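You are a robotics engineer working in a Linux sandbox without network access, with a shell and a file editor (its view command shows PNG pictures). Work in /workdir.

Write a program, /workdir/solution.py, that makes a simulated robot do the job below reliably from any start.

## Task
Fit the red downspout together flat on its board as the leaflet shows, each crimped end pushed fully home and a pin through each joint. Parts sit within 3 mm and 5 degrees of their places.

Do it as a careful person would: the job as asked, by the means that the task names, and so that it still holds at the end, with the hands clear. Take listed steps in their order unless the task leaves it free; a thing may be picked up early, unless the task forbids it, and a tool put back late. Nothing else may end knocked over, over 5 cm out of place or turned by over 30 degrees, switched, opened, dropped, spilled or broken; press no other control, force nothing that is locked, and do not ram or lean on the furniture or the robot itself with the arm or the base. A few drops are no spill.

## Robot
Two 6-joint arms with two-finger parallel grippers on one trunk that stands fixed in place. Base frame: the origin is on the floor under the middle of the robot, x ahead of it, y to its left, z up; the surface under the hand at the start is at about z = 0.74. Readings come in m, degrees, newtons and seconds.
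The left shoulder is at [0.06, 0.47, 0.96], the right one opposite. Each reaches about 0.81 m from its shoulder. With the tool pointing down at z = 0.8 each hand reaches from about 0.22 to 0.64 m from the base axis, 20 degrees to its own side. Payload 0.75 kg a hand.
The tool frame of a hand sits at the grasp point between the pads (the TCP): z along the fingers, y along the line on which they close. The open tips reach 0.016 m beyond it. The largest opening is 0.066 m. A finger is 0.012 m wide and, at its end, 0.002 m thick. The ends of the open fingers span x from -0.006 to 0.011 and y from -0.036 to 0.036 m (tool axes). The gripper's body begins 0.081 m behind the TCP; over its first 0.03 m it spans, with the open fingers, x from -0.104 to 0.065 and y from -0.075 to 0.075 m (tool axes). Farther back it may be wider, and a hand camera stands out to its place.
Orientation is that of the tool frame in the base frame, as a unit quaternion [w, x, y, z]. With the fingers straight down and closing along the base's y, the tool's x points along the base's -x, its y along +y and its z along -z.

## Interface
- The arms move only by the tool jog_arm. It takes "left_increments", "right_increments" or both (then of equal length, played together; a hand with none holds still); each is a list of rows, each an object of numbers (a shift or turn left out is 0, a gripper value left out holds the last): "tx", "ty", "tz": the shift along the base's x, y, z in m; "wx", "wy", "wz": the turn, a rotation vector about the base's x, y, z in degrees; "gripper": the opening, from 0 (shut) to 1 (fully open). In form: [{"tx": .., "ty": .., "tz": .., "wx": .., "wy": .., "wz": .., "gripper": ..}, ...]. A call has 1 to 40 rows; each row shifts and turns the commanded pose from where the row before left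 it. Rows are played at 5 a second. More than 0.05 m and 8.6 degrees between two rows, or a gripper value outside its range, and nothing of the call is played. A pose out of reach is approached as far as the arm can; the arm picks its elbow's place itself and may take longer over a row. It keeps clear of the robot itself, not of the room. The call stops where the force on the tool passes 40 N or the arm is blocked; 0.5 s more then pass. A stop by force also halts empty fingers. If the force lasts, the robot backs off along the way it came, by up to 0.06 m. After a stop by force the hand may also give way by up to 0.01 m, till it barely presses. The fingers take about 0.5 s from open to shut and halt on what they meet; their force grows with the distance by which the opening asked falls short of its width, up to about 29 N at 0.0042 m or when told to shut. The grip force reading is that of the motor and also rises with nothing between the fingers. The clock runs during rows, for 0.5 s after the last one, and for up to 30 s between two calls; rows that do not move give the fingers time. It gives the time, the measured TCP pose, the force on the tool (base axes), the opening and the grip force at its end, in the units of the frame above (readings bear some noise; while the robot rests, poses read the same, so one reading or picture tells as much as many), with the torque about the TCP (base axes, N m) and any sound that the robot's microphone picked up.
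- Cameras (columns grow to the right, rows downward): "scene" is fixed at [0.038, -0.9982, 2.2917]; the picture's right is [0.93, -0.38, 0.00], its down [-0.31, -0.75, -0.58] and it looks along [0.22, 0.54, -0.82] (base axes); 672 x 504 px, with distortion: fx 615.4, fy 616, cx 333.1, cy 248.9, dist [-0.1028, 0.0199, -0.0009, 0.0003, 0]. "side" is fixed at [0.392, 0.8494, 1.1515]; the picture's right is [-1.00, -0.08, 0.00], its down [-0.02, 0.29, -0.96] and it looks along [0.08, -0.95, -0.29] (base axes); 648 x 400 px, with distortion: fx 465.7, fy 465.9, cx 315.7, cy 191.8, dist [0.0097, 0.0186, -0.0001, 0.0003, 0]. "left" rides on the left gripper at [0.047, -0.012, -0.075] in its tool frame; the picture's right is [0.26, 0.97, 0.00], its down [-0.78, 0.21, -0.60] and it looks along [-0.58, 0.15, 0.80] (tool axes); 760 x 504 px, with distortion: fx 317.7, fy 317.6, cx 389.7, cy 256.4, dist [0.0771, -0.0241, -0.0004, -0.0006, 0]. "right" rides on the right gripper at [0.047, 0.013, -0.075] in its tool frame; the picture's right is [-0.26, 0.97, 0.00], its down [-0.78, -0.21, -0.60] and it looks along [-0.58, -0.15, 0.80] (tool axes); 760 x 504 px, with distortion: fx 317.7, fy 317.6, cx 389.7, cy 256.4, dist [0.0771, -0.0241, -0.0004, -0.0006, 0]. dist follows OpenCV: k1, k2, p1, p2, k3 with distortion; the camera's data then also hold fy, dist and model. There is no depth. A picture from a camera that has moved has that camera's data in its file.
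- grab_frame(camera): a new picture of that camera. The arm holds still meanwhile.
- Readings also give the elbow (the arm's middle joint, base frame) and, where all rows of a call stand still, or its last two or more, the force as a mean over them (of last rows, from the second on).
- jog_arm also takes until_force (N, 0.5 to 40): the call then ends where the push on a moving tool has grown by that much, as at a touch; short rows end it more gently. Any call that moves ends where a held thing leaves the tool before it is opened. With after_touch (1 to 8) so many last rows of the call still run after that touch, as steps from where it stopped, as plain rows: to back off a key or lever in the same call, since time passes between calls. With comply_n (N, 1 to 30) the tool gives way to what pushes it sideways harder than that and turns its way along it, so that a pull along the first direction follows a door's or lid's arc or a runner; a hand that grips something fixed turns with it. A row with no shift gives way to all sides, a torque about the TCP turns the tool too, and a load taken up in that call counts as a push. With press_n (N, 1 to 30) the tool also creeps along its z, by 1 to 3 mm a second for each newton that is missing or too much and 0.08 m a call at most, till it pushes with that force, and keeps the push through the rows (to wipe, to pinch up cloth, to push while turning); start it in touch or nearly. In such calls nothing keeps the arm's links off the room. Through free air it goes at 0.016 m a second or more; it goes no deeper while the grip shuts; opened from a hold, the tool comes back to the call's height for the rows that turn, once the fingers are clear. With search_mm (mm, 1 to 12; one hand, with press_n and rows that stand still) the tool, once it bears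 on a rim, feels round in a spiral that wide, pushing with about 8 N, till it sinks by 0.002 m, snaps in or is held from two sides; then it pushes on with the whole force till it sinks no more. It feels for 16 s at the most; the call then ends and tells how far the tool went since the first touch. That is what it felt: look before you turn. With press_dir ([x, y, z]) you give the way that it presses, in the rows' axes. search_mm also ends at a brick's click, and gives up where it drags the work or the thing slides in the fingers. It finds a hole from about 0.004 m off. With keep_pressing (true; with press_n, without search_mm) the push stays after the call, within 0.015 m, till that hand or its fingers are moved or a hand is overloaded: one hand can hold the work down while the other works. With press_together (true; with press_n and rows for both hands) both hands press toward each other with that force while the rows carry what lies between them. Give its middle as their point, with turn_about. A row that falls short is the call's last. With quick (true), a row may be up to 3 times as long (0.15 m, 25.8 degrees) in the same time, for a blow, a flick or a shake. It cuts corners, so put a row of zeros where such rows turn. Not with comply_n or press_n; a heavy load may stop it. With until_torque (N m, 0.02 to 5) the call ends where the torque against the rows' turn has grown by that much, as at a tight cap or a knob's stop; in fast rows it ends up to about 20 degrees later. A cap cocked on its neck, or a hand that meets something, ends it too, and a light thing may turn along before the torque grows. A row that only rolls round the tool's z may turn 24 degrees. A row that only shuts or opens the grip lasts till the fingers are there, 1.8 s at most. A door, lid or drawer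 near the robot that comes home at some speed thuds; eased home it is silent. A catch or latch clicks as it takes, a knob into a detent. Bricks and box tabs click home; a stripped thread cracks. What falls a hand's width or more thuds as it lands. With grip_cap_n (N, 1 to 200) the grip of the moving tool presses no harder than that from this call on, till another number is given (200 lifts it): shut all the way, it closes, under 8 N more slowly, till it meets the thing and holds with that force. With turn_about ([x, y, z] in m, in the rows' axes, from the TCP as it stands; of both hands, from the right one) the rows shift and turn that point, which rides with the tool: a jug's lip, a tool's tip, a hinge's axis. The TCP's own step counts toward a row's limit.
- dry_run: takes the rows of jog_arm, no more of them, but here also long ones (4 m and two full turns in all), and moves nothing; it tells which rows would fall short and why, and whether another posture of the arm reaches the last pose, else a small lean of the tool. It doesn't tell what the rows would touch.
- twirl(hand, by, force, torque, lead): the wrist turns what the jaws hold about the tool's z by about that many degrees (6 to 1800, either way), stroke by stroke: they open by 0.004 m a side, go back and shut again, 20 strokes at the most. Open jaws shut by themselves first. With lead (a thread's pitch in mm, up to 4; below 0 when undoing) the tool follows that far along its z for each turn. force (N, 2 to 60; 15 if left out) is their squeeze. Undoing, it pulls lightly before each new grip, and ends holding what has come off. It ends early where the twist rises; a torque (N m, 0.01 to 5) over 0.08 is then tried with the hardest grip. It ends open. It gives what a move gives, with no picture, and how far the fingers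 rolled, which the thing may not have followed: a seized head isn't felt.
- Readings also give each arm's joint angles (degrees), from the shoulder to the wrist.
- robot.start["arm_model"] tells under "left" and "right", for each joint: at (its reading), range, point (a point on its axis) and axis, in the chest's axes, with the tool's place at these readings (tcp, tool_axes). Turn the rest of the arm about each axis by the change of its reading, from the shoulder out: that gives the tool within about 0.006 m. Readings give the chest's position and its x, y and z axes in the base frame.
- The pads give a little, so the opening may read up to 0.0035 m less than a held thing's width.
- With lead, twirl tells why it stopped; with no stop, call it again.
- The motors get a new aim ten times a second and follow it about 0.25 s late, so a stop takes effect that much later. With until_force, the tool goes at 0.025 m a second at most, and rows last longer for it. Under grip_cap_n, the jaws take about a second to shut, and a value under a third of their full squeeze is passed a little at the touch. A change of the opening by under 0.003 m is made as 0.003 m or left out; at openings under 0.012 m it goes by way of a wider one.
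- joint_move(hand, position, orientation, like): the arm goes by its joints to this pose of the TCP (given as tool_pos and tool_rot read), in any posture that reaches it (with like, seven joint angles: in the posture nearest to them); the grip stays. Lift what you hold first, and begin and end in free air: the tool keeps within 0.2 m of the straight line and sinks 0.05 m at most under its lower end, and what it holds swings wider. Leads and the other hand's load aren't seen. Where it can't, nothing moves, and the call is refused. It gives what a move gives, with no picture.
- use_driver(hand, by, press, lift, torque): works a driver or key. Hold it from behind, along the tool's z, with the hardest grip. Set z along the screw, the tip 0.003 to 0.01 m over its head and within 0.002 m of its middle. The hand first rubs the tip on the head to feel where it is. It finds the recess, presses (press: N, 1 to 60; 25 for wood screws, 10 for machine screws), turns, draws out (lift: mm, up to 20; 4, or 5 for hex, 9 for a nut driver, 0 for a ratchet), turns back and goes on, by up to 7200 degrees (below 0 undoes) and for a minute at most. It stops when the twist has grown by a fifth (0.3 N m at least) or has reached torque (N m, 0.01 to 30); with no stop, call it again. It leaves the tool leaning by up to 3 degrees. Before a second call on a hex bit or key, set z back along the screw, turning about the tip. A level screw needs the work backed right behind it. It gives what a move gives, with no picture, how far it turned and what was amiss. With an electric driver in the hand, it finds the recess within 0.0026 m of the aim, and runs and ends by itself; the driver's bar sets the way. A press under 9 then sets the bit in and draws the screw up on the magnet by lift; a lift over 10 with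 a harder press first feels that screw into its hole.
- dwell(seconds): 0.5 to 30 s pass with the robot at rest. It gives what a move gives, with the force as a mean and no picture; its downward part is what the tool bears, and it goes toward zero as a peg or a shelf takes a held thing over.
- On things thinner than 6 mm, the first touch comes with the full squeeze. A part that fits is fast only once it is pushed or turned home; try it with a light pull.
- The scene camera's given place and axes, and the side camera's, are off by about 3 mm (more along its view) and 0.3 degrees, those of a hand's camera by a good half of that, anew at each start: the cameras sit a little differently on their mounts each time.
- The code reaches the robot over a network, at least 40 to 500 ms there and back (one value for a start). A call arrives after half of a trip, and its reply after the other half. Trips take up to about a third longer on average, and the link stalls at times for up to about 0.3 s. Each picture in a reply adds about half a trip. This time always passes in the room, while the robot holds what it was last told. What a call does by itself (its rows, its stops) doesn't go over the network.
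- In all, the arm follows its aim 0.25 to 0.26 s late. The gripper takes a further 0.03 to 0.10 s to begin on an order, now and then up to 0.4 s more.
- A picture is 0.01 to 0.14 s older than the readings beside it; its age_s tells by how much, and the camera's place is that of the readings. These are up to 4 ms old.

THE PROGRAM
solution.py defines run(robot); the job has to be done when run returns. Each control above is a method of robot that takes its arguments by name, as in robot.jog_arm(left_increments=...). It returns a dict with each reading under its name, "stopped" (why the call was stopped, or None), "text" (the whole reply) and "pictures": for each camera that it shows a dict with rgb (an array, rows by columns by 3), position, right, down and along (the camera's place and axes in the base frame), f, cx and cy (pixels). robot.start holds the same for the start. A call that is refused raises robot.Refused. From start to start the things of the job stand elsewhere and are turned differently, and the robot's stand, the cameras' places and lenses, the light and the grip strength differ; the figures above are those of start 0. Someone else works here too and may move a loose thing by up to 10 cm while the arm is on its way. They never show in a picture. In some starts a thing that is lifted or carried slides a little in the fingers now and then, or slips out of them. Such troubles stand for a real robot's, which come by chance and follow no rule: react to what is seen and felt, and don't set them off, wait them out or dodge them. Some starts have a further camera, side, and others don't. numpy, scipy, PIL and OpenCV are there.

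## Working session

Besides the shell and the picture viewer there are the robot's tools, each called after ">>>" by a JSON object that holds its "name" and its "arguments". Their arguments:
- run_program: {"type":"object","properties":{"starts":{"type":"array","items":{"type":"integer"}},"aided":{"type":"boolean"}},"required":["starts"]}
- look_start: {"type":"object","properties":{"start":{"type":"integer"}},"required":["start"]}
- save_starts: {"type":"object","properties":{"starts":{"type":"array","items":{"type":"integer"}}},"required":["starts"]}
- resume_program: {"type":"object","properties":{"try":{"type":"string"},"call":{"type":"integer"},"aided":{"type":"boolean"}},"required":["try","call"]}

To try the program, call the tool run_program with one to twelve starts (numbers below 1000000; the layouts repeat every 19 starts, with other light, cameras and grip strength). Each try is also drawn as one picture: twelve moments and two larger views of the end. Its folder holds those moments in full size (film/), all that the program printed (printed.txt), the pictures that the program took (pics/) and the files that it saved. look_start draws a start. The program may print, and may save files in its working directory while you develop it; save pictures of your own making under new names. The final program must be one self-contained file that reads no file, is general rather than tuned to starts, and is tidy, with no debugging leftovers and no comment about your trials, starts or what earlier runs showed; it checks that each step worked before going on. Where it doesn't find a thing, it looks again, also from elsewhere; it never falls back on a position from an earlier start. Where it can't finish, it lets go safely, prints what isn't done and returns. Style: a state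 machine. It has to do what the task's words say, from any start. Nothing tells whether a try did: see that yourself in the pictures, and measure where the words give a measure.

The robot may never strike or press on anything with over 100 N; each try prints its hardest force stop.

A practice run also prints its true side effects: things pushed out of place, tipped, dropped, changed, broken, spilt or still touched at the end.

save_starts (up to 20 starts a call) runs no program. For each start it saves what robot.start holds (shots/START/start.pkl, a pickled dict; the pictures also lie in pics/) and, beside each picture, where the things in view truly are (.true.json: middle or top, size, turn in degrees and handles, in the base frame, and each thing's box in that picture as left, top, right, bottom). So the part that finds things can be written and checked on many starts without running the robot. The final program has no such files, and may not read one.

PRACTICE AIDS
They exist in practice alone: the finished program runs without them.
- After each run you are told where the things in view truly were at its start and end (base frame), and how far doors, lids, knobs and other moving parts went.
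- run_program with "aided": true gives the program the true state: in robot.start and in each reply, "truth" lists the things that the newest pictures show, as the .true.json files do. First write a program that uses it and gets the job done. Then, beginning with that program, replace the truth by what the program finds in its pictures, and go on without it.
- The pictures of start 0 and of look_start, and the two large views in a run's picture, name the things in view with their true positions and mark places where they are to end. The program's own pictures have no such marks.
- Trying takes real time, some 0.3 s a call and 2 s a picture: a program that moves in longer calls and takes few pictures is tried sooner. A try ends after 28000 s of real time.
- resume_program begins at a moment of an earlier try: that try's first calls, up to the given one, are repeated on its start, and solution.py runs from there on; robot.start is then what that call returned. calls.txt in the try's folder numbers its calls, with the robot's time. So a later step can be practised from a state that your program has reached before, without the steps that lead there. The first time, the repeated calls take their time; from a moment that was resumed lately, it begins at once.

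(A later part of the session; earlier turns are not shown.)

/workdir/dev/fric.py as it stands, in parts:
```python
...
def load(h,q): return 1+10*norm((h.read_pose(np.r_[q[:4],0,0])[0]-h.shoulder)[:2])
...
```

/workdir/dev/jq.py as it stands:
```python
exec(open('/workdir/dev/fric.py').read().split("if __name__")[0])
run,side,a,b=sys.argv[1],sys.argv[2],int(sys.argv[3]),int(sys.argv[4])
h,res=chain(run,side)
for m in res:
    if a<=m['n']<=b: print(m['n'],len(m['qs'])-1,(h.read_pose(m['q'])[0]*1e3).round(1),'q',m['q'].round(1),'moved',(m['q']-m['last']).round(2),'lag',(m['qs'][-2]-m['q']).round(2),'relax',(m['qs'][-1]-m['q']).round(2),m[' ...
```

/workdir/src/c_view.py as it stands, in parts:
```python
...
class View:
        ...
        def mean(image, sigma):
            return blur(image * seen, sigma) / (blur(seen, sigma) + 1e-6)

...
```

```bash
cd /workdir && grep -v slide runs/031_start113/printed.txt; python dev/jq.py 031_start113 left 7 22 | cut -c1-230; python - <<'EOF'
import pickle
L=pickle.load(open('/workdir/runs/031_start113/log.pkl','rb'))
for n,k,kw,r in L[9:14]: print(n,r['text'])
EOF
```

```text
224 [0s] PUSH B left lean12 tw0 tilt0 w57/66 lift0.0 cost2.0 [  0.346   0.17  -91.769]->[  0.38    0.162 -91.666]
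     seen 226 B[-0.3  0.3 -0.3] moved[-0.7 -1.6 -0.1]
     held 229 [ 0.   0.  -0.3] [ 0.1  0.2 -0. ] 0.056
[ 0.7086  1.3374 -2.4963 -0.306   1.0442  1.0366]
   same err [-0.5  1.   0.4] [ 0.1  0.1 -0.1] dq [ 0.04 -0.16  0.2   0.06  0.07  0.14]
   same err [-1.   0.1  1.3] [-0.1 -0.2 -0.2] dq [-0.07 -0.38  0.44  0.08 -0.25  0.01]
   same err [-0.6  0.4  0.8] [-0.  -0.1  0. ] dq [-0.02 -0.25  0.29  0.07 -0.13 -0.12]
   same err [-1.1 -0.5  0.4] [-0.1 -0.2 -0.1] dq [-0.11 -0.25  0.4   0.05 -0.35 -0.09]
   same err [-1.3  0.3  0.6] [-0.1 -0.2 -0.1] dq [-0.06 -0.37  0.58  0.06 -0.4  -0.05]
   same err [-1.  -0.1 -0.1] [-0.2 -0.2 -0. ] dq [-0.07 -0.27  0.55  0.07 -0.58 -0.18]
   lat+0.5 err [-2.5  1.2  0.1] [ 0.3 -0.   0.2] dq [-0.16 -0.37  0.67  0.36 -0.09 -0.55]
   lat+1.0 err [-1.9  0.6  0.8] [ 0.1 -0.1 -0.2] dq [-0.11 -0.4   0.58  0.16 -0.17  0.  ]
   lat+1.5 err [-3.1  2.4 -0.2] [-0.1 -0.2 -0.1] dq [-0.   -0.73  1.43  0.18 -0.89 -0.11]
   lat+2.0 err [-3.7  0.9  0. ] [ 0.1 -0.3  0. ] dq [-0.27 -0.66  1.27  0.46 -0.7  -0.66]
   lat+2.5 err [-2.   2.2  0.6] [-0.1 -0.3 -0.4] dq [ 0.06 -0.69  1.19  0.16 -0.8   0.27]
   lat+3.0 err [-2.9  2.8  0.6] [-0.1 -0.3 -0.4] dq [ 0.07 -0.92  1.66  0.16 -1.13  0.27]
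   lat+3.5 err [-4.5  3.   0.5] [ 0.1 -0.1  0.1] dq [-0.1  -0.95  1.69  0.36 -0.72 -0.48]
   lat+4.0 err [-2.3  3.5  0.8] [-0.1 -0.3 -0.1] dq [ 0.14 -0.88  1.5   0.26 -0.92 -0.06]
   long err [-3.2  0.7  1. ] [-0.1 -0.4 -0. ] dq [-0.21 -0.82  1.39  0.36 -0.96 -0.5 ]
   long err [-1.8  0.7  1.2] [-0.1 -0.5 -0.1] dq [-0.13 -0.64  1.01  0.38 -0.75 -0.34]
   long err [-4.   0.4 -1. ] [-0.  -0.2  0. ] dq [-0.26 -0.55  1.27  0.25 -0.81 -0.54]
   long err [-2.3  0.6  0.2] [-0.  -0.5  0.2] dq [-0.22 -0.55  1.07  0.56 -0.82 -0.82]
   long err [-3.1  0.8 -0. ] [-0.1 -0.5 -0.1] dq [-0.22 -0.71  1.42  0.47 -1.09 -0.51]
   long err [-3.4  0.2 -0.4] [ 0.  -0.5 -0.2] dq [-0.33 -0.62  1.32  0.57 -0.98 -0.63]
   step3 0 err [-5.3 -0.   0.1] [-0.  -0.2 -0. ] dq [-0.46 -0.74  1.36  0.35 -0.69 -0.77]
   step3 1 err [-4.3 -0.3  0.7] [-0.2 -0.4 -0.2] dq [-0.39 -0.77  1.33  0.35 -0.91 -0.53]
   step3 2 err [-4.1  0.9  1.7] [-0.1 -0.4 -0.1] dq [-0.3  -0.95  1.43  0.45 -0.78 -0.63]
   step3 3 err [-4.3  0.4 -0. ] [ 0.  -0.3 -0. ] dq [-0.37 -0.68  1.32  0.46 -0.79 -0.71]
   step3 4 err [-3.5  1.6  0.9] [ 0.  -0.3 -0.1] dq [-0.19 -0.82  1.37  0.45 -0.77 -0.43]
   step3 5 err [-4.2  1.4 -0.2] [ 0.  -0.3 -0.1] dq [-0.25 -0.77  1.52  0.45 -0.94 -0.5 ]
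   step3 6 err [-3.5  2.8 -0. ] [ 0.1 -0.2 -0. ] dq [-0.07 -0.76  1.45  0.43 -0.74 -0.4 ]
   step3 7 err [-4.5  1.5  0.9] [ 0.1 -0.3 -0.1] dq [-0.25 -0.91  1.52  0.43 -0.74 -0.5 ]
   step3 8 err [-4.9  2.3  0.3] [ 0.1 -0.1  0.1] dq [-0.21 -0.91  1.66  0.41 -0.73 -0.63]
   step3 9 err [-4.8  0.9  1.3] [ 0.1 -0.3 -0.1] dq [-0.36 -0.97  1.56  0.52 -0.73 -0.7 ]
   step3 10 err [-4.7  1.3 -0.3] [ 0.1 -0.3 -0.1] dq [-0.29 -0.82  1.63  0.49 -0.94 -0.6 ]
   step3 11 err [-3.8  0.6 -0.9] [-0.1 -0.5 -0. ] dq [-0.28 -0.7   1.6   0.5  -1.27 -0.71]
   step3 12 err [-3.4  1.6 -0.1] [ 0.1 -0.4 -0. ] dq [-0.2  -0.76  1.52  0.59 -1.   -0.63]
   step3 13 err [-4.7  0.3  0.4] [-0.1 -0.4 -0.1] dq [-0.37 -0.9   1.68  0.48 -1.09 -0.69]
   step3 0 err [-4.   0.4 -0.1] [-0.2 -0.3  0.1] dq [-0.31 -0.67  1.32  0.35 -0.93 -0.73]
   step3 1 err [-3.2  0.5 -0.1] [-0.  -0.2  0.1] dq [-0.25 -0.52  1.03  0.34 -0.65 -0.66]
   step3 2 err [-4.7  0.1 -0.5] [-0.1 -0.3  0. ] dq [-0.42 -0.67  1.41  0.45 -0.94 -0.83]
   step3 3 err [-4.2  1.8 -0.4] [-0.  -0.3  0.1] dq [-0.22 -0.75  1.54  0.46 -0.95 -0.77]
   step3 4 err [-3.6  1.1 -0.6] [ 0.  -0.3 -0. ] dq [-0.24 -0.57  1.25  0.45 -0.8  -0.58]
   step3 5 err [-4.3  0.8  0.9] [-0.  -0.3  0.1] dq [-0.31 -0.84  1.4   0.45 -0.74 -0.75]
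   step3 6 err [-3.6  0.3  0.2] [ 0.  -0.3  0.1] dq [-0.31 -0.63  1.17  0.43 -0.69 -0.73]
   step3 7 err [-3.   1.7  0.7] [ 0.  -0.3  0.2] dq [-0.15 -0.7   1.18  0.43 -0.59 -0.68]
   step3 8 err [-3.9  0.9  1.3] [ 0.  -0.2  0.1] dq [-0.27 -0.81  1.25  0.41 -0.53 -0.69]
   step3 9 err [-3.6  1.3  1.2] [-0.  -0.3  0.2] dq [-0.21 -0.82  1.3   0.4  -0.63 -0.73]
   step3 10 err [-4.4  1.1 -0.2] [ 0.  -0.2  0.1] dq [-0.27 -0.77  1.51  0.4  -0.87 -0.7 ]
   step3 11 err [-3.3  0.9  0.6] [ 0.1 -0.2  0.1] dq [-0.23 -0.66  1.14  0.38 -0.56 -0.64]
   step3 12 err [-3.9  1.2  0.2] [ 0.1 -0.1  0.1] dq [-0.23 -0.67  1.22  0.38 -0.5  -0.65]
   step3 13 err [-3.9 -0.   0.6] [ 0.1 -0.3  0.1] dq [-0.36 -0.7   1.21  0.47 -0.63 -0.78]
   step8 0 err [-2.9  0.   1.4] [-0.  -0.3  0.1] dq [-0.29 -0.63  0.91  0.4  -0.49 -0.66]
   step8 1 err [-4.  -0.   0.5] [ 0.  -0.3  0.1] dq [-0.39 -0.65  1.14  0.48 -0.61 -0.86]
   step8 2 err [-4.1  1.3  0.8] [ 0.1 -0.3  0.2] dq [-0.29 -0.78  1.3   0.54 -0.54 -0.84]
   step8 3 err [-3.1  1.   1.8] [ 0.1 -0.2  0.2] dq [-0.24 -0.73  1.    0.46 -0.3  -0.71]
   step8 4 err [-3.7  0.4  0.7] [-0.1 -0.2  0. ] dq [-0.24 -0.71  1.21  0.21 -0.62 -0.49]
   step8 0 err [-4.7 -0.6  2. ] [-0.2 -0.4 -0. ] dq [-0.45 -0.97  1.39  0.34 -0.83 -0.78]
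   step8 1 err [-4.2 -0.4  1. ] [-0.1 -0.4 -0.2] dq [-0.4  -0.79  1.3   0.37 -0.82 -0.55]
   step8 2 err [-5.2  0.2  0.8] [ 0.  -0.1  0.1] dq [-0.41 -0.82  1.36  0.33 -0.56 -0.74]
   step8 3 err [-3.8  0.7  0.9] [-0.  -0.2  0.1] dq [-0.24 -0.75  1.24  0.27 -0.61 -0.54]
   step8 4 err [-3.9 -1.1  1.5] [-0.  -0.2  0. ] dq [-0.42 -0.68  0.98  0.31 -0.43 -0.68]
   slow8 0 err [-4.3  0.9  1. ] [ 0.  -0.1  0. ] dq [-0.28 -0.75  1.18  0.29 -0.45 -0.54]
   slow8 1 err [-3.9  0.   0.9] [-0.3 -0.5 -0.1] dq [-0.33 -0.88  1.5   0.39 -1.13 -0.61]
   slow8 2 err [-4.9  1.   1.2] [-0.  -0.3 -0. ] dq [-0.33 -1.    1.63  0.43 -0.85 -0.67]
   slow8 3 err [-3.1  1.4 -0.4] [-0.2 -0.5 -0.1] dq [-0.13 -0.74  1.55  0.39 -1.24 -0.46]
   slow8 4 err [-4.1  1.1  0.7] [-0.2 -0.5 -0. ] dq [-0.23 -0.98  1.77  0.42 -1.22 -0.6 ]
   slow8 0 err [-3.8  1.3 -0.4] [ 0.1 -0.5  0. ] dq [-0.32 -0.68  1.43  0.73 -0.96 -0.92]
   slow8 1 err [-5.6  2.2  0.6] [ 0.3 -0.2  0.1] dq [-0.35 -0.97  1.71  0.68 -0.64 -0.92]
   slow8 2 err [-5.1  2.8 -0.4] [ 0.3 -0.3  0. ] dq [-0.27 -0.88  1.77  0.73 -0.81 -0.81]
   slow8 3 err [-4.2  0.8 -0.2] [ 0.2 -0.6 -0. ] dq [-0.41 -0.77  1.57  0.87 -1.02 -1.  ]
   slow8 4 err [-3.9  2.  -0.8] [ 0.2 -0.3  0.1] dq [-0.21 -0.69  1.51  0.61 -0.86 -0.77]
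234 time_s: 580.0
left_tool_pos: [0.391, 0.084, 0.8175]
left_tool_rot: [0.087, 0.144, 0.986, -0.007]
left_force: [1.6, -2.3, 0.1]
left_wrist_torque: [0.02, 0.07, 0.0]
left_width: 0.056
left_gripper_force: 33.0
left_joint angles: [51.9, 35.8, 0.0, 85.2, -8.0, 51.5, 39.8]
left_elbow: [0.1978, 0.2941, 1.1692]
right_tool_pos: [0.2818, -0.519, 1.0529]
right_tool_rot: [0.009, 0.023, 1.0, -0.003]
right_force: [0.4, -0.5, 0.6]
right_wrist_torque: [-0.01, 0.0, 0.02]
right_width: 0.0658
right_gripper_force: 0.1
right_joint angles: [-12.4, -25.7, 0.0, 116.4, -0.1, 88.3, -9.8]
right_elbow: [-0.015, -0.4539, 1.2562]
left joints allow a turn about the tool's z of: [210.0, -130.0]
chest position: [-0.0003, 0.0002, 0.9601]
chest axes: [[1.0, 0.0, 0.0], [0.0, 1.0, 0.0], [0.0, 0.0, 1.0]]
235 time_s: 582.6
left_tool_pos: [0.391, 0.0848, 0.8177]
left_tool_rot: [0.087, 0.143, 0.986, -0.007]
left_force: [1.9, -1.3, -1.3]
left_wrist_torque: [0.05, 0.11, -0.03]
left_width: 0.056
left_gripper_force: 33.3
left_joint angles: [51.8, 35.7, 0.0, 85.3, -8.0, 51.5, 39.7]
left_elbow: [0.1981, 0.295, 1.169]
right_tool_pos: [0.2818, -0.519, 1.0529]
right_tool_rot: [0.009, 0.023, 1.0, -0.003]
right_force: [0.5, 0.2, -1.6]
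right_wrist_torque: [-0.01, 0.05, 0.01]
right_width: 0.0658
right_gripper_force: 0.1
right_joint angles: [-12.4, -25.7, 0.0, 116.4, -0.1, 88.3, -9.8]
right_elbow: [-0.015, -0.4539, 1.2562]
left joints allow a turn about the tool's z of: [210.0, -130.0]
chest position: [-0.0003, 0.0002, 0.9601]
chest axes: [[1.0, 0.0, 0.0], [0.0, 1.0, 0.0], [0.0, 0.0, 1.0]]
236 time_s: 585.2
left_tool_pos: [0.3912, 0.0843, 0.817]
left_tool_rot: [0.087, 0.143, 0.986, -0.007]
left_force: [2.1, -1.8, -1.5]
left_wrist_torque: [0.01, 0.05, -0.02]
left_width: 0.056
left_gripper_force: 33.0
left_joint angles: [51.8, 35.8, 0.0, 85.2, -8.0, 51.4, 39.8]
left_elbow: [0.1982, 0.2941, 1.1678]
right_tool_pos: [0.2818, -0.519, 1.0529]
right_tool_rot: [0.009, 0.023, 1.0, -0.003]
right_force: [-0.1, 0.9, -0.2]
right_wrist_torque: [-0.02, 0.0, 0.01]
right_width: 0.0658
right_gripper_force: 0.1
right_joint angles: [-12.4, -25.7, 0.0, 116.4, -0.1, 88.3, -9.8]
right_elbow: [-0.015, -0.4539, 1.2562]
left joints allow a turn about the tool's z of: [210.0, -130.0]
chest position: [-0.0003, 0.0002, 0.9601]
chest axes: [[1.0, 0.0, 0.0], [0.0, 1.0, 0.0], [0.0, 0.0, 1.0]]
237 time_s: 587.8
left_tool_pos: [0.3901, 0.086, 0.8172]
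left_tool_rot: [0.087, 0.142, 0.986, -0.004]
left_force: [-3.4, 3.7, -1.1]
left_wrist_torque: [-0.1, -0.09, 0.0]
left_width: 0.056
left_gripper_force: 33.1
left_joint angles: [51.9, 35.7, 0.0, 85.4, -8.3, 51.8, 40.2]
left_elbow: [0.198, 0.294, 1.1689]
right_tool_pos: [0.2818, -0.519, 1.0529]
right_tool_rot: [0.009, 0.023, 1.0, -0.003]
right_force: [0.3, 0.6, -0.1]
right_wrist_torque: [0.03, 0.0, -0.01]
right_width: 0.0658
right_gripper_force: 0.0
right_joint angles: [-12.4, -25.7, 0.0, 116.4, -0.1, 88.3, -9.8]
right_elbow: [-0.015, -0.4539, 1.2562]
left joints allow a turn about the tool's z of: [210.0, -130.0]
chest position: [-0.0003, 0.0002, 0.9601]
chest axes: [[1.0, 0.0, 0.0], [0.0, 1.0, 0.0], [0.0, 0.0, 1.0]]
238 time_s: 590.4
left_tool_pos: [0.3905, 0.0853, 0.8179]
left_tool_rot: [0.086, 0.146, 0.986, -0.005]
left_force: [0.2, -0.1, -0.3]
left_wrist_torque: [0.0, 0.02, -0.02]
left_width: 0.056
left_gripper_force: 32.8
left_joint angles: [51.8, 35.6, 0.0, 85.4, -8.1, 51.7, 39.6]
left_elbow: [0.1979, 0.2952, 1.1691]
right_tool_pos: [0.2818, -0.519, 1.0529]
right_tool_rot: [0.009, 0.023, 1.0, -0.003]
right_force: [-0.7, -0.3, -0.8]
right_wrist_torque: [0.02, 0.0, 0.0]
right_width: 0.0658
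right_gripper_force: 0.1
right_joint angles: [-12.4, -25.7, 0.0, 116.4, -0.1, 88.3, -9.8]
right_elbow: [-0.015, -0.4539, 1.2562]
left joints allow a turn about the tool's z of: [210.0, -130.0]
chest position: [-0.0003, 0.0002, 0.9601]
chest axes: [[1.0, 0.0, 0.0], [0.0, 1.0, 0.0], [0.0, 0.0, 1.0]]
```

```bash
cd /workdir && cat > solution.py <<'EOF'
import numpy as np,pickle
np.set_printoptions(precision=2,suppress=True,linewidth=220)
def run(robot):
    out={}
    def go(rows):
        r=robot.jog_arm(left_increments=[dict(zip(('tx','ty','tz'),map(float,x))) for x in rows]); return np.r_[np.array(r['left_tool_pos'])*1e3,r['left_force'],r['left_joint angles'],r['time_s']]
    go([[0,0,-.02]]*3)
    d=np.array([.01,-.012,-.01]); z=np.zeros(3)
    for name,calls in (('one call',[[-d,-d,z,z,d,d,z]]),('two calls',[[-d,-d],[d,d]]),('small rows',[[-d/5]*10+[d/5]*10]),('four calls',[[-d],[-d],[d],[d]]),('big',[[-3*d,-3*d,z,z,3*d,2*d,d,z]]),('still',[[z]]),('tiny',[[d*.02]]),('one call again',[[-d,-d,z,z,d,d,z]])):
        R=[]
        for i in range(20):
            for c in calls: r=go(c)
            R.append(r)
        R=np.array(R); out[name]=R; print(name,R[0,:3]); print((R[:,:3]-R[0,:3]).T.round(1))
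    pickle.dump(out,open('out.pkl','wb'))
EOF
```

```text
(no output)
```

>>> {"name": "run_program", "arguments": {"starts": [113], "aided": true}}

```text
start 113: the program crashed; ended at 236 s after 162 calls; force stops 0; side effects: none; picture: runs/032_start113/film.png
truly, at the start (base frame, m): red elbow middle [0.339, 0.246, 0.792], turned 115.0 degrees; short red pipe middle [0.456, -0.103, 0.792], turned 96.0 degrees; red elbow middle [0.534, 0.243, 0.792], turned -15.0 degrees; long red pipe middle [0.585, -0.139, 0.792], turned -90.0 degrees; red elbow middle [0.549, -0.46, 0.792], turned -90.0 degrees; medium red pipe middle [0.377, -0.385, 0.792], turned 154.0 degrees; sheet pin middle [0.444, 0.025, 0.758], turned 43.0 degrees; sheet pin middle [0.426, -0.217, 0.758], turned -134.0 degrees; sheet pin middle [0.524, -0.198, 0.758], turned 87.0 degrees; sheet pin middle [0.421, -0.014, 0.758], turned 176.0 degrees; sheet pin middle [0.529, -0.024, 0.758], turned -148.0 degrees; downspout kit board middle [0.45, -0.1, 0.755], turned -90.0 degrees
truly, at the end (base frame, m): red elbow middle [0.339, 0.246, 0.792], turned 115.0 degrees; short red pipe middle [0.456, -0.103, 0.792], turned 96.0 degrees; red elbow middle [0.534, 0.243, 0.792], turned -15.0 degrees; long red pipe middle [0.585, -0.139, 0.792], turned -90.0 degrees; red elbow middle [0.549, -0.46, 0.792], turned -90.0 degrees; medium red pipe middle [0.377, -0.385, 0.792], turned 154.0 degrees; sheet pin middle [0.444, 0.025, 0.758], turned 43.0 degrees; sheet pin middle [0.426, -0.217, 0.758], turned -134.0 degrees; sheet pin middle [0.524, -0.198, 0.758], turned 87.0 degrees; sheet pin middle [0.421, -0.014, 0.758], turned 176.0 degrees; sheet pin middle [0.529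, -0.024, 0.758], turned -148.0 degrees; downspout kit board middle [0.45, -0.1, 0.755], turned -90.0 degrees
one call [270.   96.6 996.1]
[[ 0.  -0.5  0.4  0.3 -1.6 -1.2 -0.5 -0.8 -0.7  2.2  1.9 -1.7  0.3  0.4  1.9  0.9  0.6  1.  -0.9 -0.1]
 [ 0.   0.5 -1.5 -2.5 -2.9 -0.4 -1.4 -1.  -0.4 -2.6  0.5 -0.3 -1.4 -0.1 -0.3  0.4 -0.8 -1.5 -1.4  0.8]
 [ 0.  -0.5 -0.1 -0.8  1.3 -0.8  0.2 -0.2  1.1  2.   1.3  2.9  2.5  0.8 -0.6  0.6  0.   1.2  0.4 -1.8]]
two calls [270.   96.1 997.5]
[[ 0.  -0.2  1.   1.1 -0.3 -1.  -0.1 -1.1 -1.6  0.2  0.9 -0.8 -0.3  1.6  0.7 -1.7 -0.4  0.7  0.4  0.1]
 [ 0.  -2.   0.9  0.3  0.4 -0.2 -0.9  1.5 -1.2 -0.7 -0.4 -0.5  0.2  1.6  0.4  0.3 -1.6 -0.6  0.9  0.9]
 [ 0.  -1.5 -2.1 -0.4  0.2 -0.3  2.1  0.7 -1.5  0.3 -1.6 -1.4  0.5  0.  -0.8 -0.1 -1.1 -1.  -2.8 -2.5]]
small rows [270.   96.3 997.1]
[[ 0.  -0.9 -0.7  0.3 -0.6  1.   0.9  1.7 -0.4 -0.3 -0.3 -0.8  0.  -0.2  0.3  1.5  0.1  0.4  1.2 -0.3]
 [ 0.  -1.8 -1.9 -1.3 -0.3 -0.3 -1.1 -0.6 -0.8 -0.7  0.1  0.1 -1.1 -0.4  0.  -1.3 -1.  -0.3 -0.5 -0.7]
 [ 0.  -0.9 -0.5 -0.6 -0.8  0.4 -0.1  0.  -0.4 -1.  -0.4 -0.1 -0.2 -0.4 -0.5  0.2 -0.7 -0.9 -0.1 -0.5]]
four calls [270.1  95.5 996.2]
[[ 0.   0.3  1.1  1.1  0.9  1.7  1.2  0.7  2.  -0.3 -0.5  1.9 -2.4 -1.3 -1.3  0.7 -1.4  1.1  2.4  2. ]
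 [ 0.   1.1  1.8  2.4  1.5  0.   0.  -0.5  1.6  1.2  2.5  2.3  1.9  1.1 -0.7  1.4  0.3  1.   1.6  0.7]
 [ 0.   0.5 -1.4  0.1  0.6  0.9  1.4 -0.3  1.3  0.4  0.6 -0.1  0.6  1.2 -2.3 -0.4 -1.5 -1.6 -0.2 -2.1]]
Traceback (most recent call last):
  File "solution.py", line 12, in run
    for c in calls: r=go(c)
                      ~~^^^
  File "solution.py", line 6, in go
    r=robot.jog_arm(left_increments=[dict(zip(('tx','ty','tz'),map(float,x))) for x in rows]); return np.r_[np.array(r['left_tool_pos'])*1e3,r['left_force'],r['left_joint angles'],r['time_s']]
Refused: row 1 steps farther than a row can; nothing moved
```

```bash
cd /workdir && cat > solution.py <<'EOF'
import numpy as np,pickle
np.set_printoptions(precision=2,suppress=True,linewidth=220)
def run(robot):
    out={}
    def go(rows):
        r=robot.jog_arm(left_increments=[dict(zip(('tx','ty','tz'),map(float,x))) for x in rows]); return np.r_[np.array(r['left_tool_pos'])*1e3,r['left_force'],r['left_joint angles'],r['time_s']]
    go([[0.02,0,-.025]]*4)
    d=np.array([.6,-.6,-.53])*.001; z=np.zeros(3)
    def app(s,n,still=0): return [[-d*24,z]+[d*(24-s*n)]*(s*n<24)+[d*s]*n+[z]*still]
    T=[('s%g'%s,app(s,n)) for s,n in ((24,1),(8,3),(4,6),(2,12),(1,16),(.5,24))]+[('s8 still6',app(8,3,6)),('s2 still6',app(2,12,6))]
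    T+=[('ease',[[-d*24,z]+[d*k for k in(6,5,4,3,2,1.5,1,.7,.5,.3)]]),('still',[[z]*3]),('tiny',[[d*.1]*3]),('one',[[d*1]]),('s8 again',app(8,3))]
    for name,calls in T:
        R=[]
        for i in range(20):
            for c in calls: r=go(c)
            R.append(r)
        R=np.array(R); out[name]=R; print(name,'mean',R[:,:3].mean(0),'sd',R[:,:3].std(0),'dsd',np.diff(R[:,:3],axis=0).std(0)/1.414,'F',R[:,3:6].mean(0),R[:,3:6].std(0))
        if name in('still','tiny','one'): print((R[:,:3]-R[0,:3]).T.round(1))
    pickle.dump(out,open('out.pkl','wb'))
EOF
```

```text
(no output)
```

>>> {"name": "run_program", "arguments": {"starts": [113,117], "aided": true}}

```text
start 113: the program ran to its end; ended at 680 s after 261 calls; force stops 0; side effects: none; picture: runs/033_start113/film.png
truly, at the start (base frame, m): red elbow middle [0.339, 0.246, 0.792], turned 115.0 degrees; short red pipe middle [0.456, -0.103, 0.792], turned 96.0 degrees; red elbow middle [0.534, 0.243, 0.792], turned -15.0 degrees; long red pipe middle [0.585, -0.139, 0.792], turned -90.0 degrees; red elbow middle [0.549, -0.46, 0.792], turned -90.0 degrees; medium red pipe middle [0.377, -0.385, 0.792], turned 154.0 degrees; sheet pin middle [0.444, 0.025, 0.758], turned 43.0 degrees; sheet pin middle [0.426, -0.217, 0.758], turned -134.0 degrees; sheet pin middle [0.524, -0.198, 0.758], turned 87.0 degrees; sheet pin middle [0.421, -0.014, 0.758], turned 176.0 degrees; sheet pin middle [0.529, -0.024, 0.758], turned -148.0 degrees; downspout kit board middle [0.45, -0.1, 0.755], turned -90.0 degrees
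truly, at the end (base frame, m): red elbow middle [0.339, 0.246, 0.792], turned 115.0 degrees; short red pipe middle [0.456, -0.103, 0.792], turned 96.0 degrees; red elbow middle [0.534, 0.243, 0.792], turned -15.0 degrees; long red pipe middle [0.585, -0.139, 0.792], turned -90.0 degrees; red elbow middle [0.549, -0.46, 0.792], turned -90.0 degrees; medium red pipe middle [0.377, -0.385, 0.792], turned 154.0 degrees; sheet pin middle [0.444, 0.025, 0.758], turned 43.0 degrees; sheet pin middle [0.426, -0.217, 0.758], turned -134.0 degrees; sheet pin middle [0.524, -0.198, 0.758], turned 87.0 degrees; sheet pin middle [0.421, -0.014, 0.758], turned 176.0 degrees; sheet pin middle [0.529, -0.024, 0.758], turned -148.0 degrees; downspout kit board middle [0.45, -0.1, 0.755], turned -90.0 degrees; downspout leaflet middle [0.795, 0.055, 0.873], turned -99.0 degrees
s24 mean [350.38  96.14 956.08] sd [0.89 0.85 1.32] dsd [0.79 0.72 1.12] F [-4.85  5.82 -1.32] [0.52 0.49 0.55]
s8 mean [349.87  95.43 956.89] sd [0.71 0.71 0.9 ] dsd [0.56 0.61 0.66] F [-5.17  5.99 -1.35] [0.64 0.57 0.54]
s4 mean [350.51  95.39 959.1 ] sd [0.48 0.5  0.84] dsd [0.3  0.43 0.58] F [-5.05  6.17 -1.41] [0.57 0.55 0.62]
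s2 mean [350.22  95.36 954.81] sd [0.39 0.52 2.84] dsd [0.3  0.55 0.52] F [-5.13  5.97 -1.34] [0.49 0.48 0.61]
s1 mean [350.6   95.53 955.14] sd [0.41 0.34 2.92] dsd [0.35 0.36 0.5 ] F [-5.05  5.98 -1.4 ] [0.48 0.71 0.49]
s0.5 mean [350.71  95.84 950.5 ] sd [0.42 0.43 5.24] dsd [0.4  0.48 0.64] F [-4.73  5.7  -1.07] [0.8  0.78 0.58]
s8 still6 mean [350.7   95.58 942.73] sd [0.7 0.9 1. ] dsd [0.55 0.72 0.56] F [-4.74  5.65 -1.08] [0.42 0.71 0.55]
s2 still6 mean [350.58  95.61 938.7 ] sd [0.52 0.53 2.73] dsd [0.31 0.52 0.53] F [-4.77  5.69 -0.79] [0.39 0.55 0.49]
ease mean [350.27  95.82 932.03] sd [0.4  0.42 1.35] dsd [0.38 0.41 0.51] F [-5.01  5.79 -0.83] [0.48 0.55 0.37]
still mean [351.56  95.42 929.97] sd [0.48 0.29 0.11] dsd [0.05 0.04 0.07] F [-2.83  3.33 -0.17] [0.9  1.21 0.48]
[[ 0.   0.1  0.3  0.4  0.5  0.6  0.8  0.9  1.   1.   1.1  1.2  1.3  1.4  1.4  1.5  1.5  1.4  1.4  1.5]
 [ 0.  -0.1 -0.2 -0.2 -0.3 -0.4 -0.4 -0.5 -0.6 -0.7 -0.7 -0.8 -0.8 -0.8 -0.9 -0.9 -0.9 -0.8 -0.8 -0.8]
 [ 0.   0.1  0.1  0.2  0.2  0.3  0.3  0.3  0.1  0.1  0.1  0.1  0.1  0.1  0.1  0.1  0.1  0.4  0.3  0.3]]
tiny mean [354.21  92.74 927.49] sd [1.67 1.76 1.66] dsd [0.2  0.18 0.44] F [-3.92  4.6  -0.32] [1.13 1.42 0.78]
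[[ 0.   0.   0.1  0.2  0.3  0.9  1.   1.1  1.7  1.8  1.9  2.   2.3  3.2  3.3  3.5  4.4  4.8  4.9  4.8]
 [ 0.  -0.1 -0.2 -0.4 -0.6 -1.4 -1.5 -1.6 -1.9 -2.1 -2.1 -2.6 -2.9 -3.6 -3.8 -3.9 -4.7 -5.2 -5.2 -5.4]
 [ 0.   0.   0.  -0.9 -1.  -1.6 -1.6 -1.6 -2.4 -2.6 -2.6 -4.4 -4.4 -3.2 -4.  -3.9 -4.  -4.1 -4.3 -5.6]]
one mean [362.47  83.09 918.55] sd [3.21 3.89 3.28] dsd [0.29 0.42 0.39] F [-5.26  6.27 -0.97] [0.59 0.5  0.55]
[[  0.    0.3   1.5   1.7   2.2   3.1   3.6   4.5   4.7   5.4   6.1   6.6   7.2   7.4   8.3   8.4   8.5   8.6  10.3  11. ]
 [  0.    0.   -1.9  -2.   -2.5  -3.6  -4.5  -5.5  -5.9  -6.7  -7.4  -8.   -8.8  -8.9 -10.3 -10.2 -10.3 -10.4 -12.4 -12.8]
 [  0.   -1.8  -1.7  -1.7  -2.8  -3.   -4.   -4.1  -5.4  -5.4  -6.5  -7.8  -8.1  -8.5  -8.8  -9.7  -9.8  -9.7 -10.  -10.2]]
s8 again mean [368.01  77.8  914.58] sd [0.38 0.49 0.82] dsd [0.24 0.28 0.51] F [-5.5   6.49 -0.96] [0.37 0.47 0.5 ]

start 117: the program ran to its end; ended at 669 s after 261 calls; force stops 0; side effects: none; picture: runs/033_start117/film.png
truly, at the start (base frame, m): red elbow middle [0.403, 0.317, 0.792], turned -91.0 degrees; short red pipe middle [0.465, 0.141, 0.792], turned 160.0 degrees; red elbow middle [0.59, 0.299, 0.792], turned -16.0 degrees; long red pipe middle [0.637, -0.084, 0.792], turned -91.0 degrees; red elbow middle [0.597, -0.405, 0.792], turned -91.0 degrees; medium red pipe middle [0.387, -0.31, 0.792], turned -172.0 degrees; sheet pin middle [0.385, 0.141, 0.758], turned -107.0 degrees; sheet pin middle [0.576, -0.113, 0.758], turned -127.0 degrees; sheet pin middle [0.541, -0.14, 0.758], turned 139.0 degrees; sheet pin middle [0.478, 0.046, 0.758], turned -128.0 degrees; sheet pin middle [0.474, -0.18, 0.758], turned -57.0 degrees; downspout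 kit board middle [0.503, -0.044, 0.755], turned -91.0 degrees
truly, at the end (base frame, m): red elbow middle [0.403, 0.317, 0.792], turned -91.0 degrees; short red pipe middle [0.465, 0.141, 0.792], turned 160.0 degrees; red elbow middle [0.59, 0.299, 0.792], turned -16.0 degrees; long red pipe middle [0.637, -0.084, 0.792], turned -91.0 degrees; red elbow middle [0.597, -0.405, 0.792], turned -91.0 degrees; medium red pipe middle [0.387, -0.31, 0.792], turned -172.0 degrees; sheet pin middle [0.385, 0.141, 0.758], turned -107.0 degrees; sheet pin middle [0.576, -0.113, 0.758], turned -127.0 degrees; sheet pin middle [0.541, -0.14, 0.758], turned 139.0 degrees; sheet pin middle [0.478, 0.046, 0.758], turned -128.0 degrees; sheet pin middle [0.474, -0.18, 0.758], turned -57.0 degrees; downspout kit board middle [0.503, -0.044, 0.755], turned -91.0 degrees; downspout leaflet middle [0.879, 0.109, 0.873], turned -107.0 degrees
s24 mean [412.03 110.5  919.47] sd [0.49 0.34 0.5 ] dsd [0.2  0.2  0.48] F [-6.65  6.45 -1.35] [0.49 0.32 0.59]
s8 mean [412.92 110.71 920.74] sd [0.27 0.31 0.7 ] dsd [0.25 0.27 0.39] F [-6.71  6.79 -1.36] [0.37 0.57 0.61]
s4 mean [413.36 110.87 922.71] sd [0.24 0.19 0.51] dsd [0.19 0.21 0.2 ] F [-6.67  6.88 -1.33] [0.48 0.48 0.43]
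s2 mean [413.38 110.97 918.6 ] sd [0.3  0.23 2.96] dsd [0.24 0.2  0.24] F [-6.85  7.1  -1.22] [0.55 0.54 0.49]
s1 mean [413.44 111.   919.  ] sd [0.29 0.34 2.78] dsd [0.28 0.37 0.32] F [-6.86  6.85 -1.33] [0.64 0.45 0.48]
s0.5 mean [413.21 111.33 914.45] sd [0.32 0.28 5.05] dsd [0.31 0.29 0.26] F [-6.96  6.96 -1.24] [0.53 0.36 0.59]
s8 still6 mean [413.36 111.27 906.61] sd [0.31 0.24 0.69] dsd [0.32 0.26 0.29] F [-6.59  6.3  -1.03] [0.51 0.4  0.45]
s2 still6 mean [413.36 111.06 902.38] sd [0.23 0.21 2.92] dsd [0.2  0.18 0.29] F [-6.45  6.57 -0.72] [0.51 0.35 0.37]
ease mean [413.15 111.5  895.77] sd [0.32 0.35 1.14] dsd [0.26 0.27 0.42] F [-6.52  6.67 -0.64] [0.59 0.58 0.52]
still mean [413.64 110.87 893.95] sd [0.41 0.41 0.11] dsd [0.08 0.04 0.09] F [-3.74  3.97  0.1 ] [1.29 1.41 0.71]
[[ 0.   0.3  0.5  0.6  0.7  0.8  1.   1.1  1.1  1.2  1.3  1.3  1.4  1.4  1.4  1.5  1.5  1.2  1.3  1.3]
 [ 0.  -0.1 -0.2 -0.4 -0.5 -0.6 -0.7 -0.7 -0.8 -0.9 -1.  -1.  -1.1 -1.1 -1.2 -1.2 -1.2 -1.3 -1.3 -1.3]
 [ 0.  -0.5 -0.4 -0.3 -0.3 -0.3 -0.3 -0.3 -0.3 -0.3 -0.3 -0.3 -0.3 -0.4 -0.4 -0.4 -0.4 -0.5 -0.5 -0.5]]
tiny mean [416.26 108.24 890.81] sd [1.68 1.63 1.96] dsd [0.21 0.18 0.24] F [-6.1   6.09 -0.22] [0.98 0.84 0.65]
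[[ 0.   0.1  0.2  1.2  1.3  1.6  1.7  2.2  2.3  2.4  2.6  3.6  3.6  3.7  4.3  4.5  4.6  4.8  5.   5.5]
 [ 0.  -0.1 -0.3 -0.9 -1.  -1.2 -1.4 -2.  -2.1 -2.2 -2.4 -3.5 -3.6 -3.7 -3.9 -4.2 -4.2 -4.6 -4.7 -5.2]
 [ 0.  -0.2 -0.3 -1.  -1.1 -1.6 -1.5 -2.3 -2.3 -2.4 -3.2 -3.4 -3.9 -4.  -4.8 -4.8 -5.  -6.  -6.  -6. ]]
one mean [425.51  99.05 882.1 ] sd [3.46 3.38 2.92] dsd [0.26 0.3  0.38] F [-7.24  7.17 -0.55] [0.48 0.59 0.56]
[[  0.    1.1   1.2   1.9   2.    3.    3.8   4.3   5.3   5.4   6.6   6.7   7.6   7.7   8.5   8.9   9.4  10.3  10.8  11.7]
 [  0.   -0.8  -0.9  -2.1  -2.1  -2.8  -3.8  -4.2  -5.4  -5.5  -6.3  -6.3  -7.3  -7.4  -8.3  -8.6  -9.2 -10.3 -10.4 -11.3]
 [  0.   -0.6  -0.5  -1.7  -1.7  -3.   -3.2  -4.2  -4.1  -4.   -5.1  -5.   -6.6  -6.5  -7.   -7.4  -7.9  -8.3  -9.4  -9.7]]
s8 again mean [430.96  93.67 878.03] sd [0.29 0.23 0.63] dsd [0.21 0.18 0.32] F [-7.57  7.48 -0.35] [0.52 0.47 0.62]
```

```bash
cd /workdir; ls; wc -l src/*.py; cat src/a_geom.py src/b_arm.py
```

```text
__pycache__
dev
pics
runs
shots
solution.py
src
start0
tmp
   82 src/a_geom.py
   72 src/b_arm.py
  193 src/c_view.py
  143 src/d_hand.py
  128 src/e_kit.py
  276 src/f_find.py
  197 src/g_plan.py
  300 src/h_moves.py
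   71 src/i_route.py
  507 src/j_job.py
 1969 total
"""Fits the red downspout together on its board and pins its joints.

Lengths are in metres and angles in degrees. A pose is a pair (position, rotation matrix).
"""
import collections
import copy
import enum
import itertools

import cv2
import numpy as np
from scipy.spatial.transform import Rotation

# ---------------------------------------------------------------- geometry

UP = np.array([0.0, 0.0, 1.0])
DOWN = np.diag([-1.0, 1.0, -1.0])


def rot(axis, angles):
    """Rotation matrices about one of the three axes."""
    i, j = (axis + 1) % 3, (axis + 2) % 3
    c, s = np.cos(np.radians(angles)), np.sin(np.radians(angles))
    m = np.zeros(np.shape(angles) + (3, 3))
    m[..., axis, axis], m[..., i, i], m[..., j, j], m[..., j, i], m[..., i, j] = 1, c, c, s, -s
    return m


def rot_y(angles):
    return rot(1, angles)


def rot_z(angles):
    return rot(2, angles)


def apply(matrices, vectors):
    return (matrices @ np.asarray(vectors, float)[..., None])[..., 0]


def to_matrix(turn):
    return Rotation.from_rotvec(np.array(turn, float), degrees=True).as_matrix()


def to_turn(matrix):
    return Rotation.from_matrix(matrix).as_rotvec(degrees=True)


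def norm(v):
    return np.linalg.norm(v, axis=-1)


def wrap(a):
    return (a + 180) % 360 - 180


def heading(v):
    return np.degrees(np.arctan2(v[..., 1], v[..., 0]))


def along(yaw):
    return rot_z(yaw)[..., 0]


def attitude(yaw, lean=0.0, roll=0.0):
    """Fingers down, then leaning out towards yaw, then rolled about themselves."""
    return rot_z(yaw) @ rot_y(-lean) @ DOWN @ rot_z(roll)


def blend(a, b, t):
    return a[0] + (b[0] - a[0]) * t, to_matrix(to_turn(b[1] @ a[1].T) * t) @ a[1]


def between(a, b, count):
    return a[..., None, :] + (b - a)[..., None, :] * np.linspace(0, 1, count)[:, None]


def combinations(*values):
    """All combinations of some lists of numbers, as one array for each list."""
    return np.array(list(itertools.product(*values)), float).T


# ---------------------------------------------------------------- the arms

SIDES = {'left': 1, 'right': -1}
UPPER_ARM = np.array([0.0595, 0.0, 0.3])
FOREARM = 0.3
WRIST_TO_TCP = 0.1998
FULL_OPENING = 0.066
JOINT_LOW = np.array([-150, -60, 27, -140, 11, -168])
JOINT_HIGH = np.array([150, 68, 165, 140, 122, 168])
CAMERA_PLACE = np.array([0.04715, -0.01248, -0.07538])     # on the left hand, in tool axes
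CAMERA_AXES = np.array([[0.2557, 0.9668, 0.0], [-0.7757, 0.2052, -0.5968], [-0.577, 0.1526, 0.8024]]).T
# Spread of the errors of an arm: joint zeros, base shift, base tilt, camera shift, camera turn.
ERROR_SPREAD = np.array([2.0] * 6 + [0.004, 0.004, 0.01] + [0.25] * 2 + [0.002] * 3 + [0.2] * 3)


class Arm:
    """Kinematics of one arm. 'Read' poses are the robot's own, 'true' ones are corrected."""

    def __init__(self, side):
        self.side, self.sign = side, SIDES[side]
        self.shoulder = np.array([0.06, 0.47 * self.sign, 0.96])
        mirror = np.diag([1.0, self.sign, 1.0])
        axes = mirror @ CAMERA_AXES @ np.diag([self.sign, 1.0, 1.0])
        self.mount = mirror @ CAMERA_PLACE, Rotation.from_matrix(axes).as_matrix()
        self.errors = np.zeros(len(ERROR_SPREAD))
        self.width = FULL_OPENING
        self.load = np.zeros((0, 4))              # spheres round what it holds, in tool axes
        self.tint = 0.19, 0.31, np.log(160)       # how its camera shows the board: redness, yellowness, light

    def read_pose(self, q):
        r = rot_z(q[..., 0]) @ rot_y(q[..., 1])
        p = self.shoulder + r @ UPPER_ARM
        r = r @ rot_y(q[..., 2])
        p = p + r[..., 2] * FOREARM
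        r = r @ rot_z(q[..., 3]) @ rot_y(q[..., 4]) @ rot_z(q[..., 5])
        return p + r[..., 2] * WRIST_TO_TCP, r

    def read_joints(self, pose):
        """Joint angles for a read pose; they are NaN out of reach."""
        w = pose[0] - pose[1][..., 2] * WRIST_TO_TCP - self.shoulder
        d, upper = norm(w), norm(UPPER_ARM)
        d = np.where((d > 0.15) & (d < upper + FOREARM - 1e-5), d, np.nan)
        crank = np.degrees(np.arctan2(UPPER_ARM[0], UPPER_ARM[2]))
        q0 = heading(w)
        q1 = np.degrees(np.arccos(w[..., 2] / d) - np.arccos((upper**2 + d * d - FOREARM**2) / (2 * upper * d))) - crank
        q2 = 180 - np.degrees(np.arccos((upper**2 + FOREARM**2 - d * d) / (2 * upper * FOREARM))) + crank
        m = rot_y(-q1 - q2) @ rot_z(-q0) @ pose[1]
        q4 = np.degrees(np.arccos(np.clip(m[..., 2, 2], -1, 1)))
        return np.stack([q0, q1, q2, heading(m[..., 2]), q4, heading(m[..., 2, :] * [-1, 1, 0])], -1)

    def true_pose(self, q, errors=None):
        e = self.errors if errors is None else errors
        p, r = self.read_pose(q + e[:6])
        tilt = to_matrix([e[9], e[10], 0])
        return self.shoulder + e[6:9] + (p - self.shoulder) @ tilt.T, tilt @ r

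    def joints(self, pose):
        """Joint readings at which the tool truly has this pose."""
        e = self.errors
        tilt = to_matrix([e[9], e[10], 0])
        return self.read_joints((self.shoulder + (pose[0] - self.shoulder - e[6:9]) @ tilt, tilt.T @ pose[1])) - e[:6]

    def leeway(self, q):
        """How far the joints stay from their limits; below zero they do not get there."""
        return np.nan_to_num(np.minimum(q - JOINT_LOW, JOINT_HIGH - q).min(-1), nan=-99.0)

    def camera_pose(self, q, errors=None):
        e = self.errors if errors is None else errors
        p, r = self.true_pose(q, e)
        return p + r @ (self.mount[0] + e[11:14]), r @ to_matrix(e[14:17]) @ self.mount[1]
```

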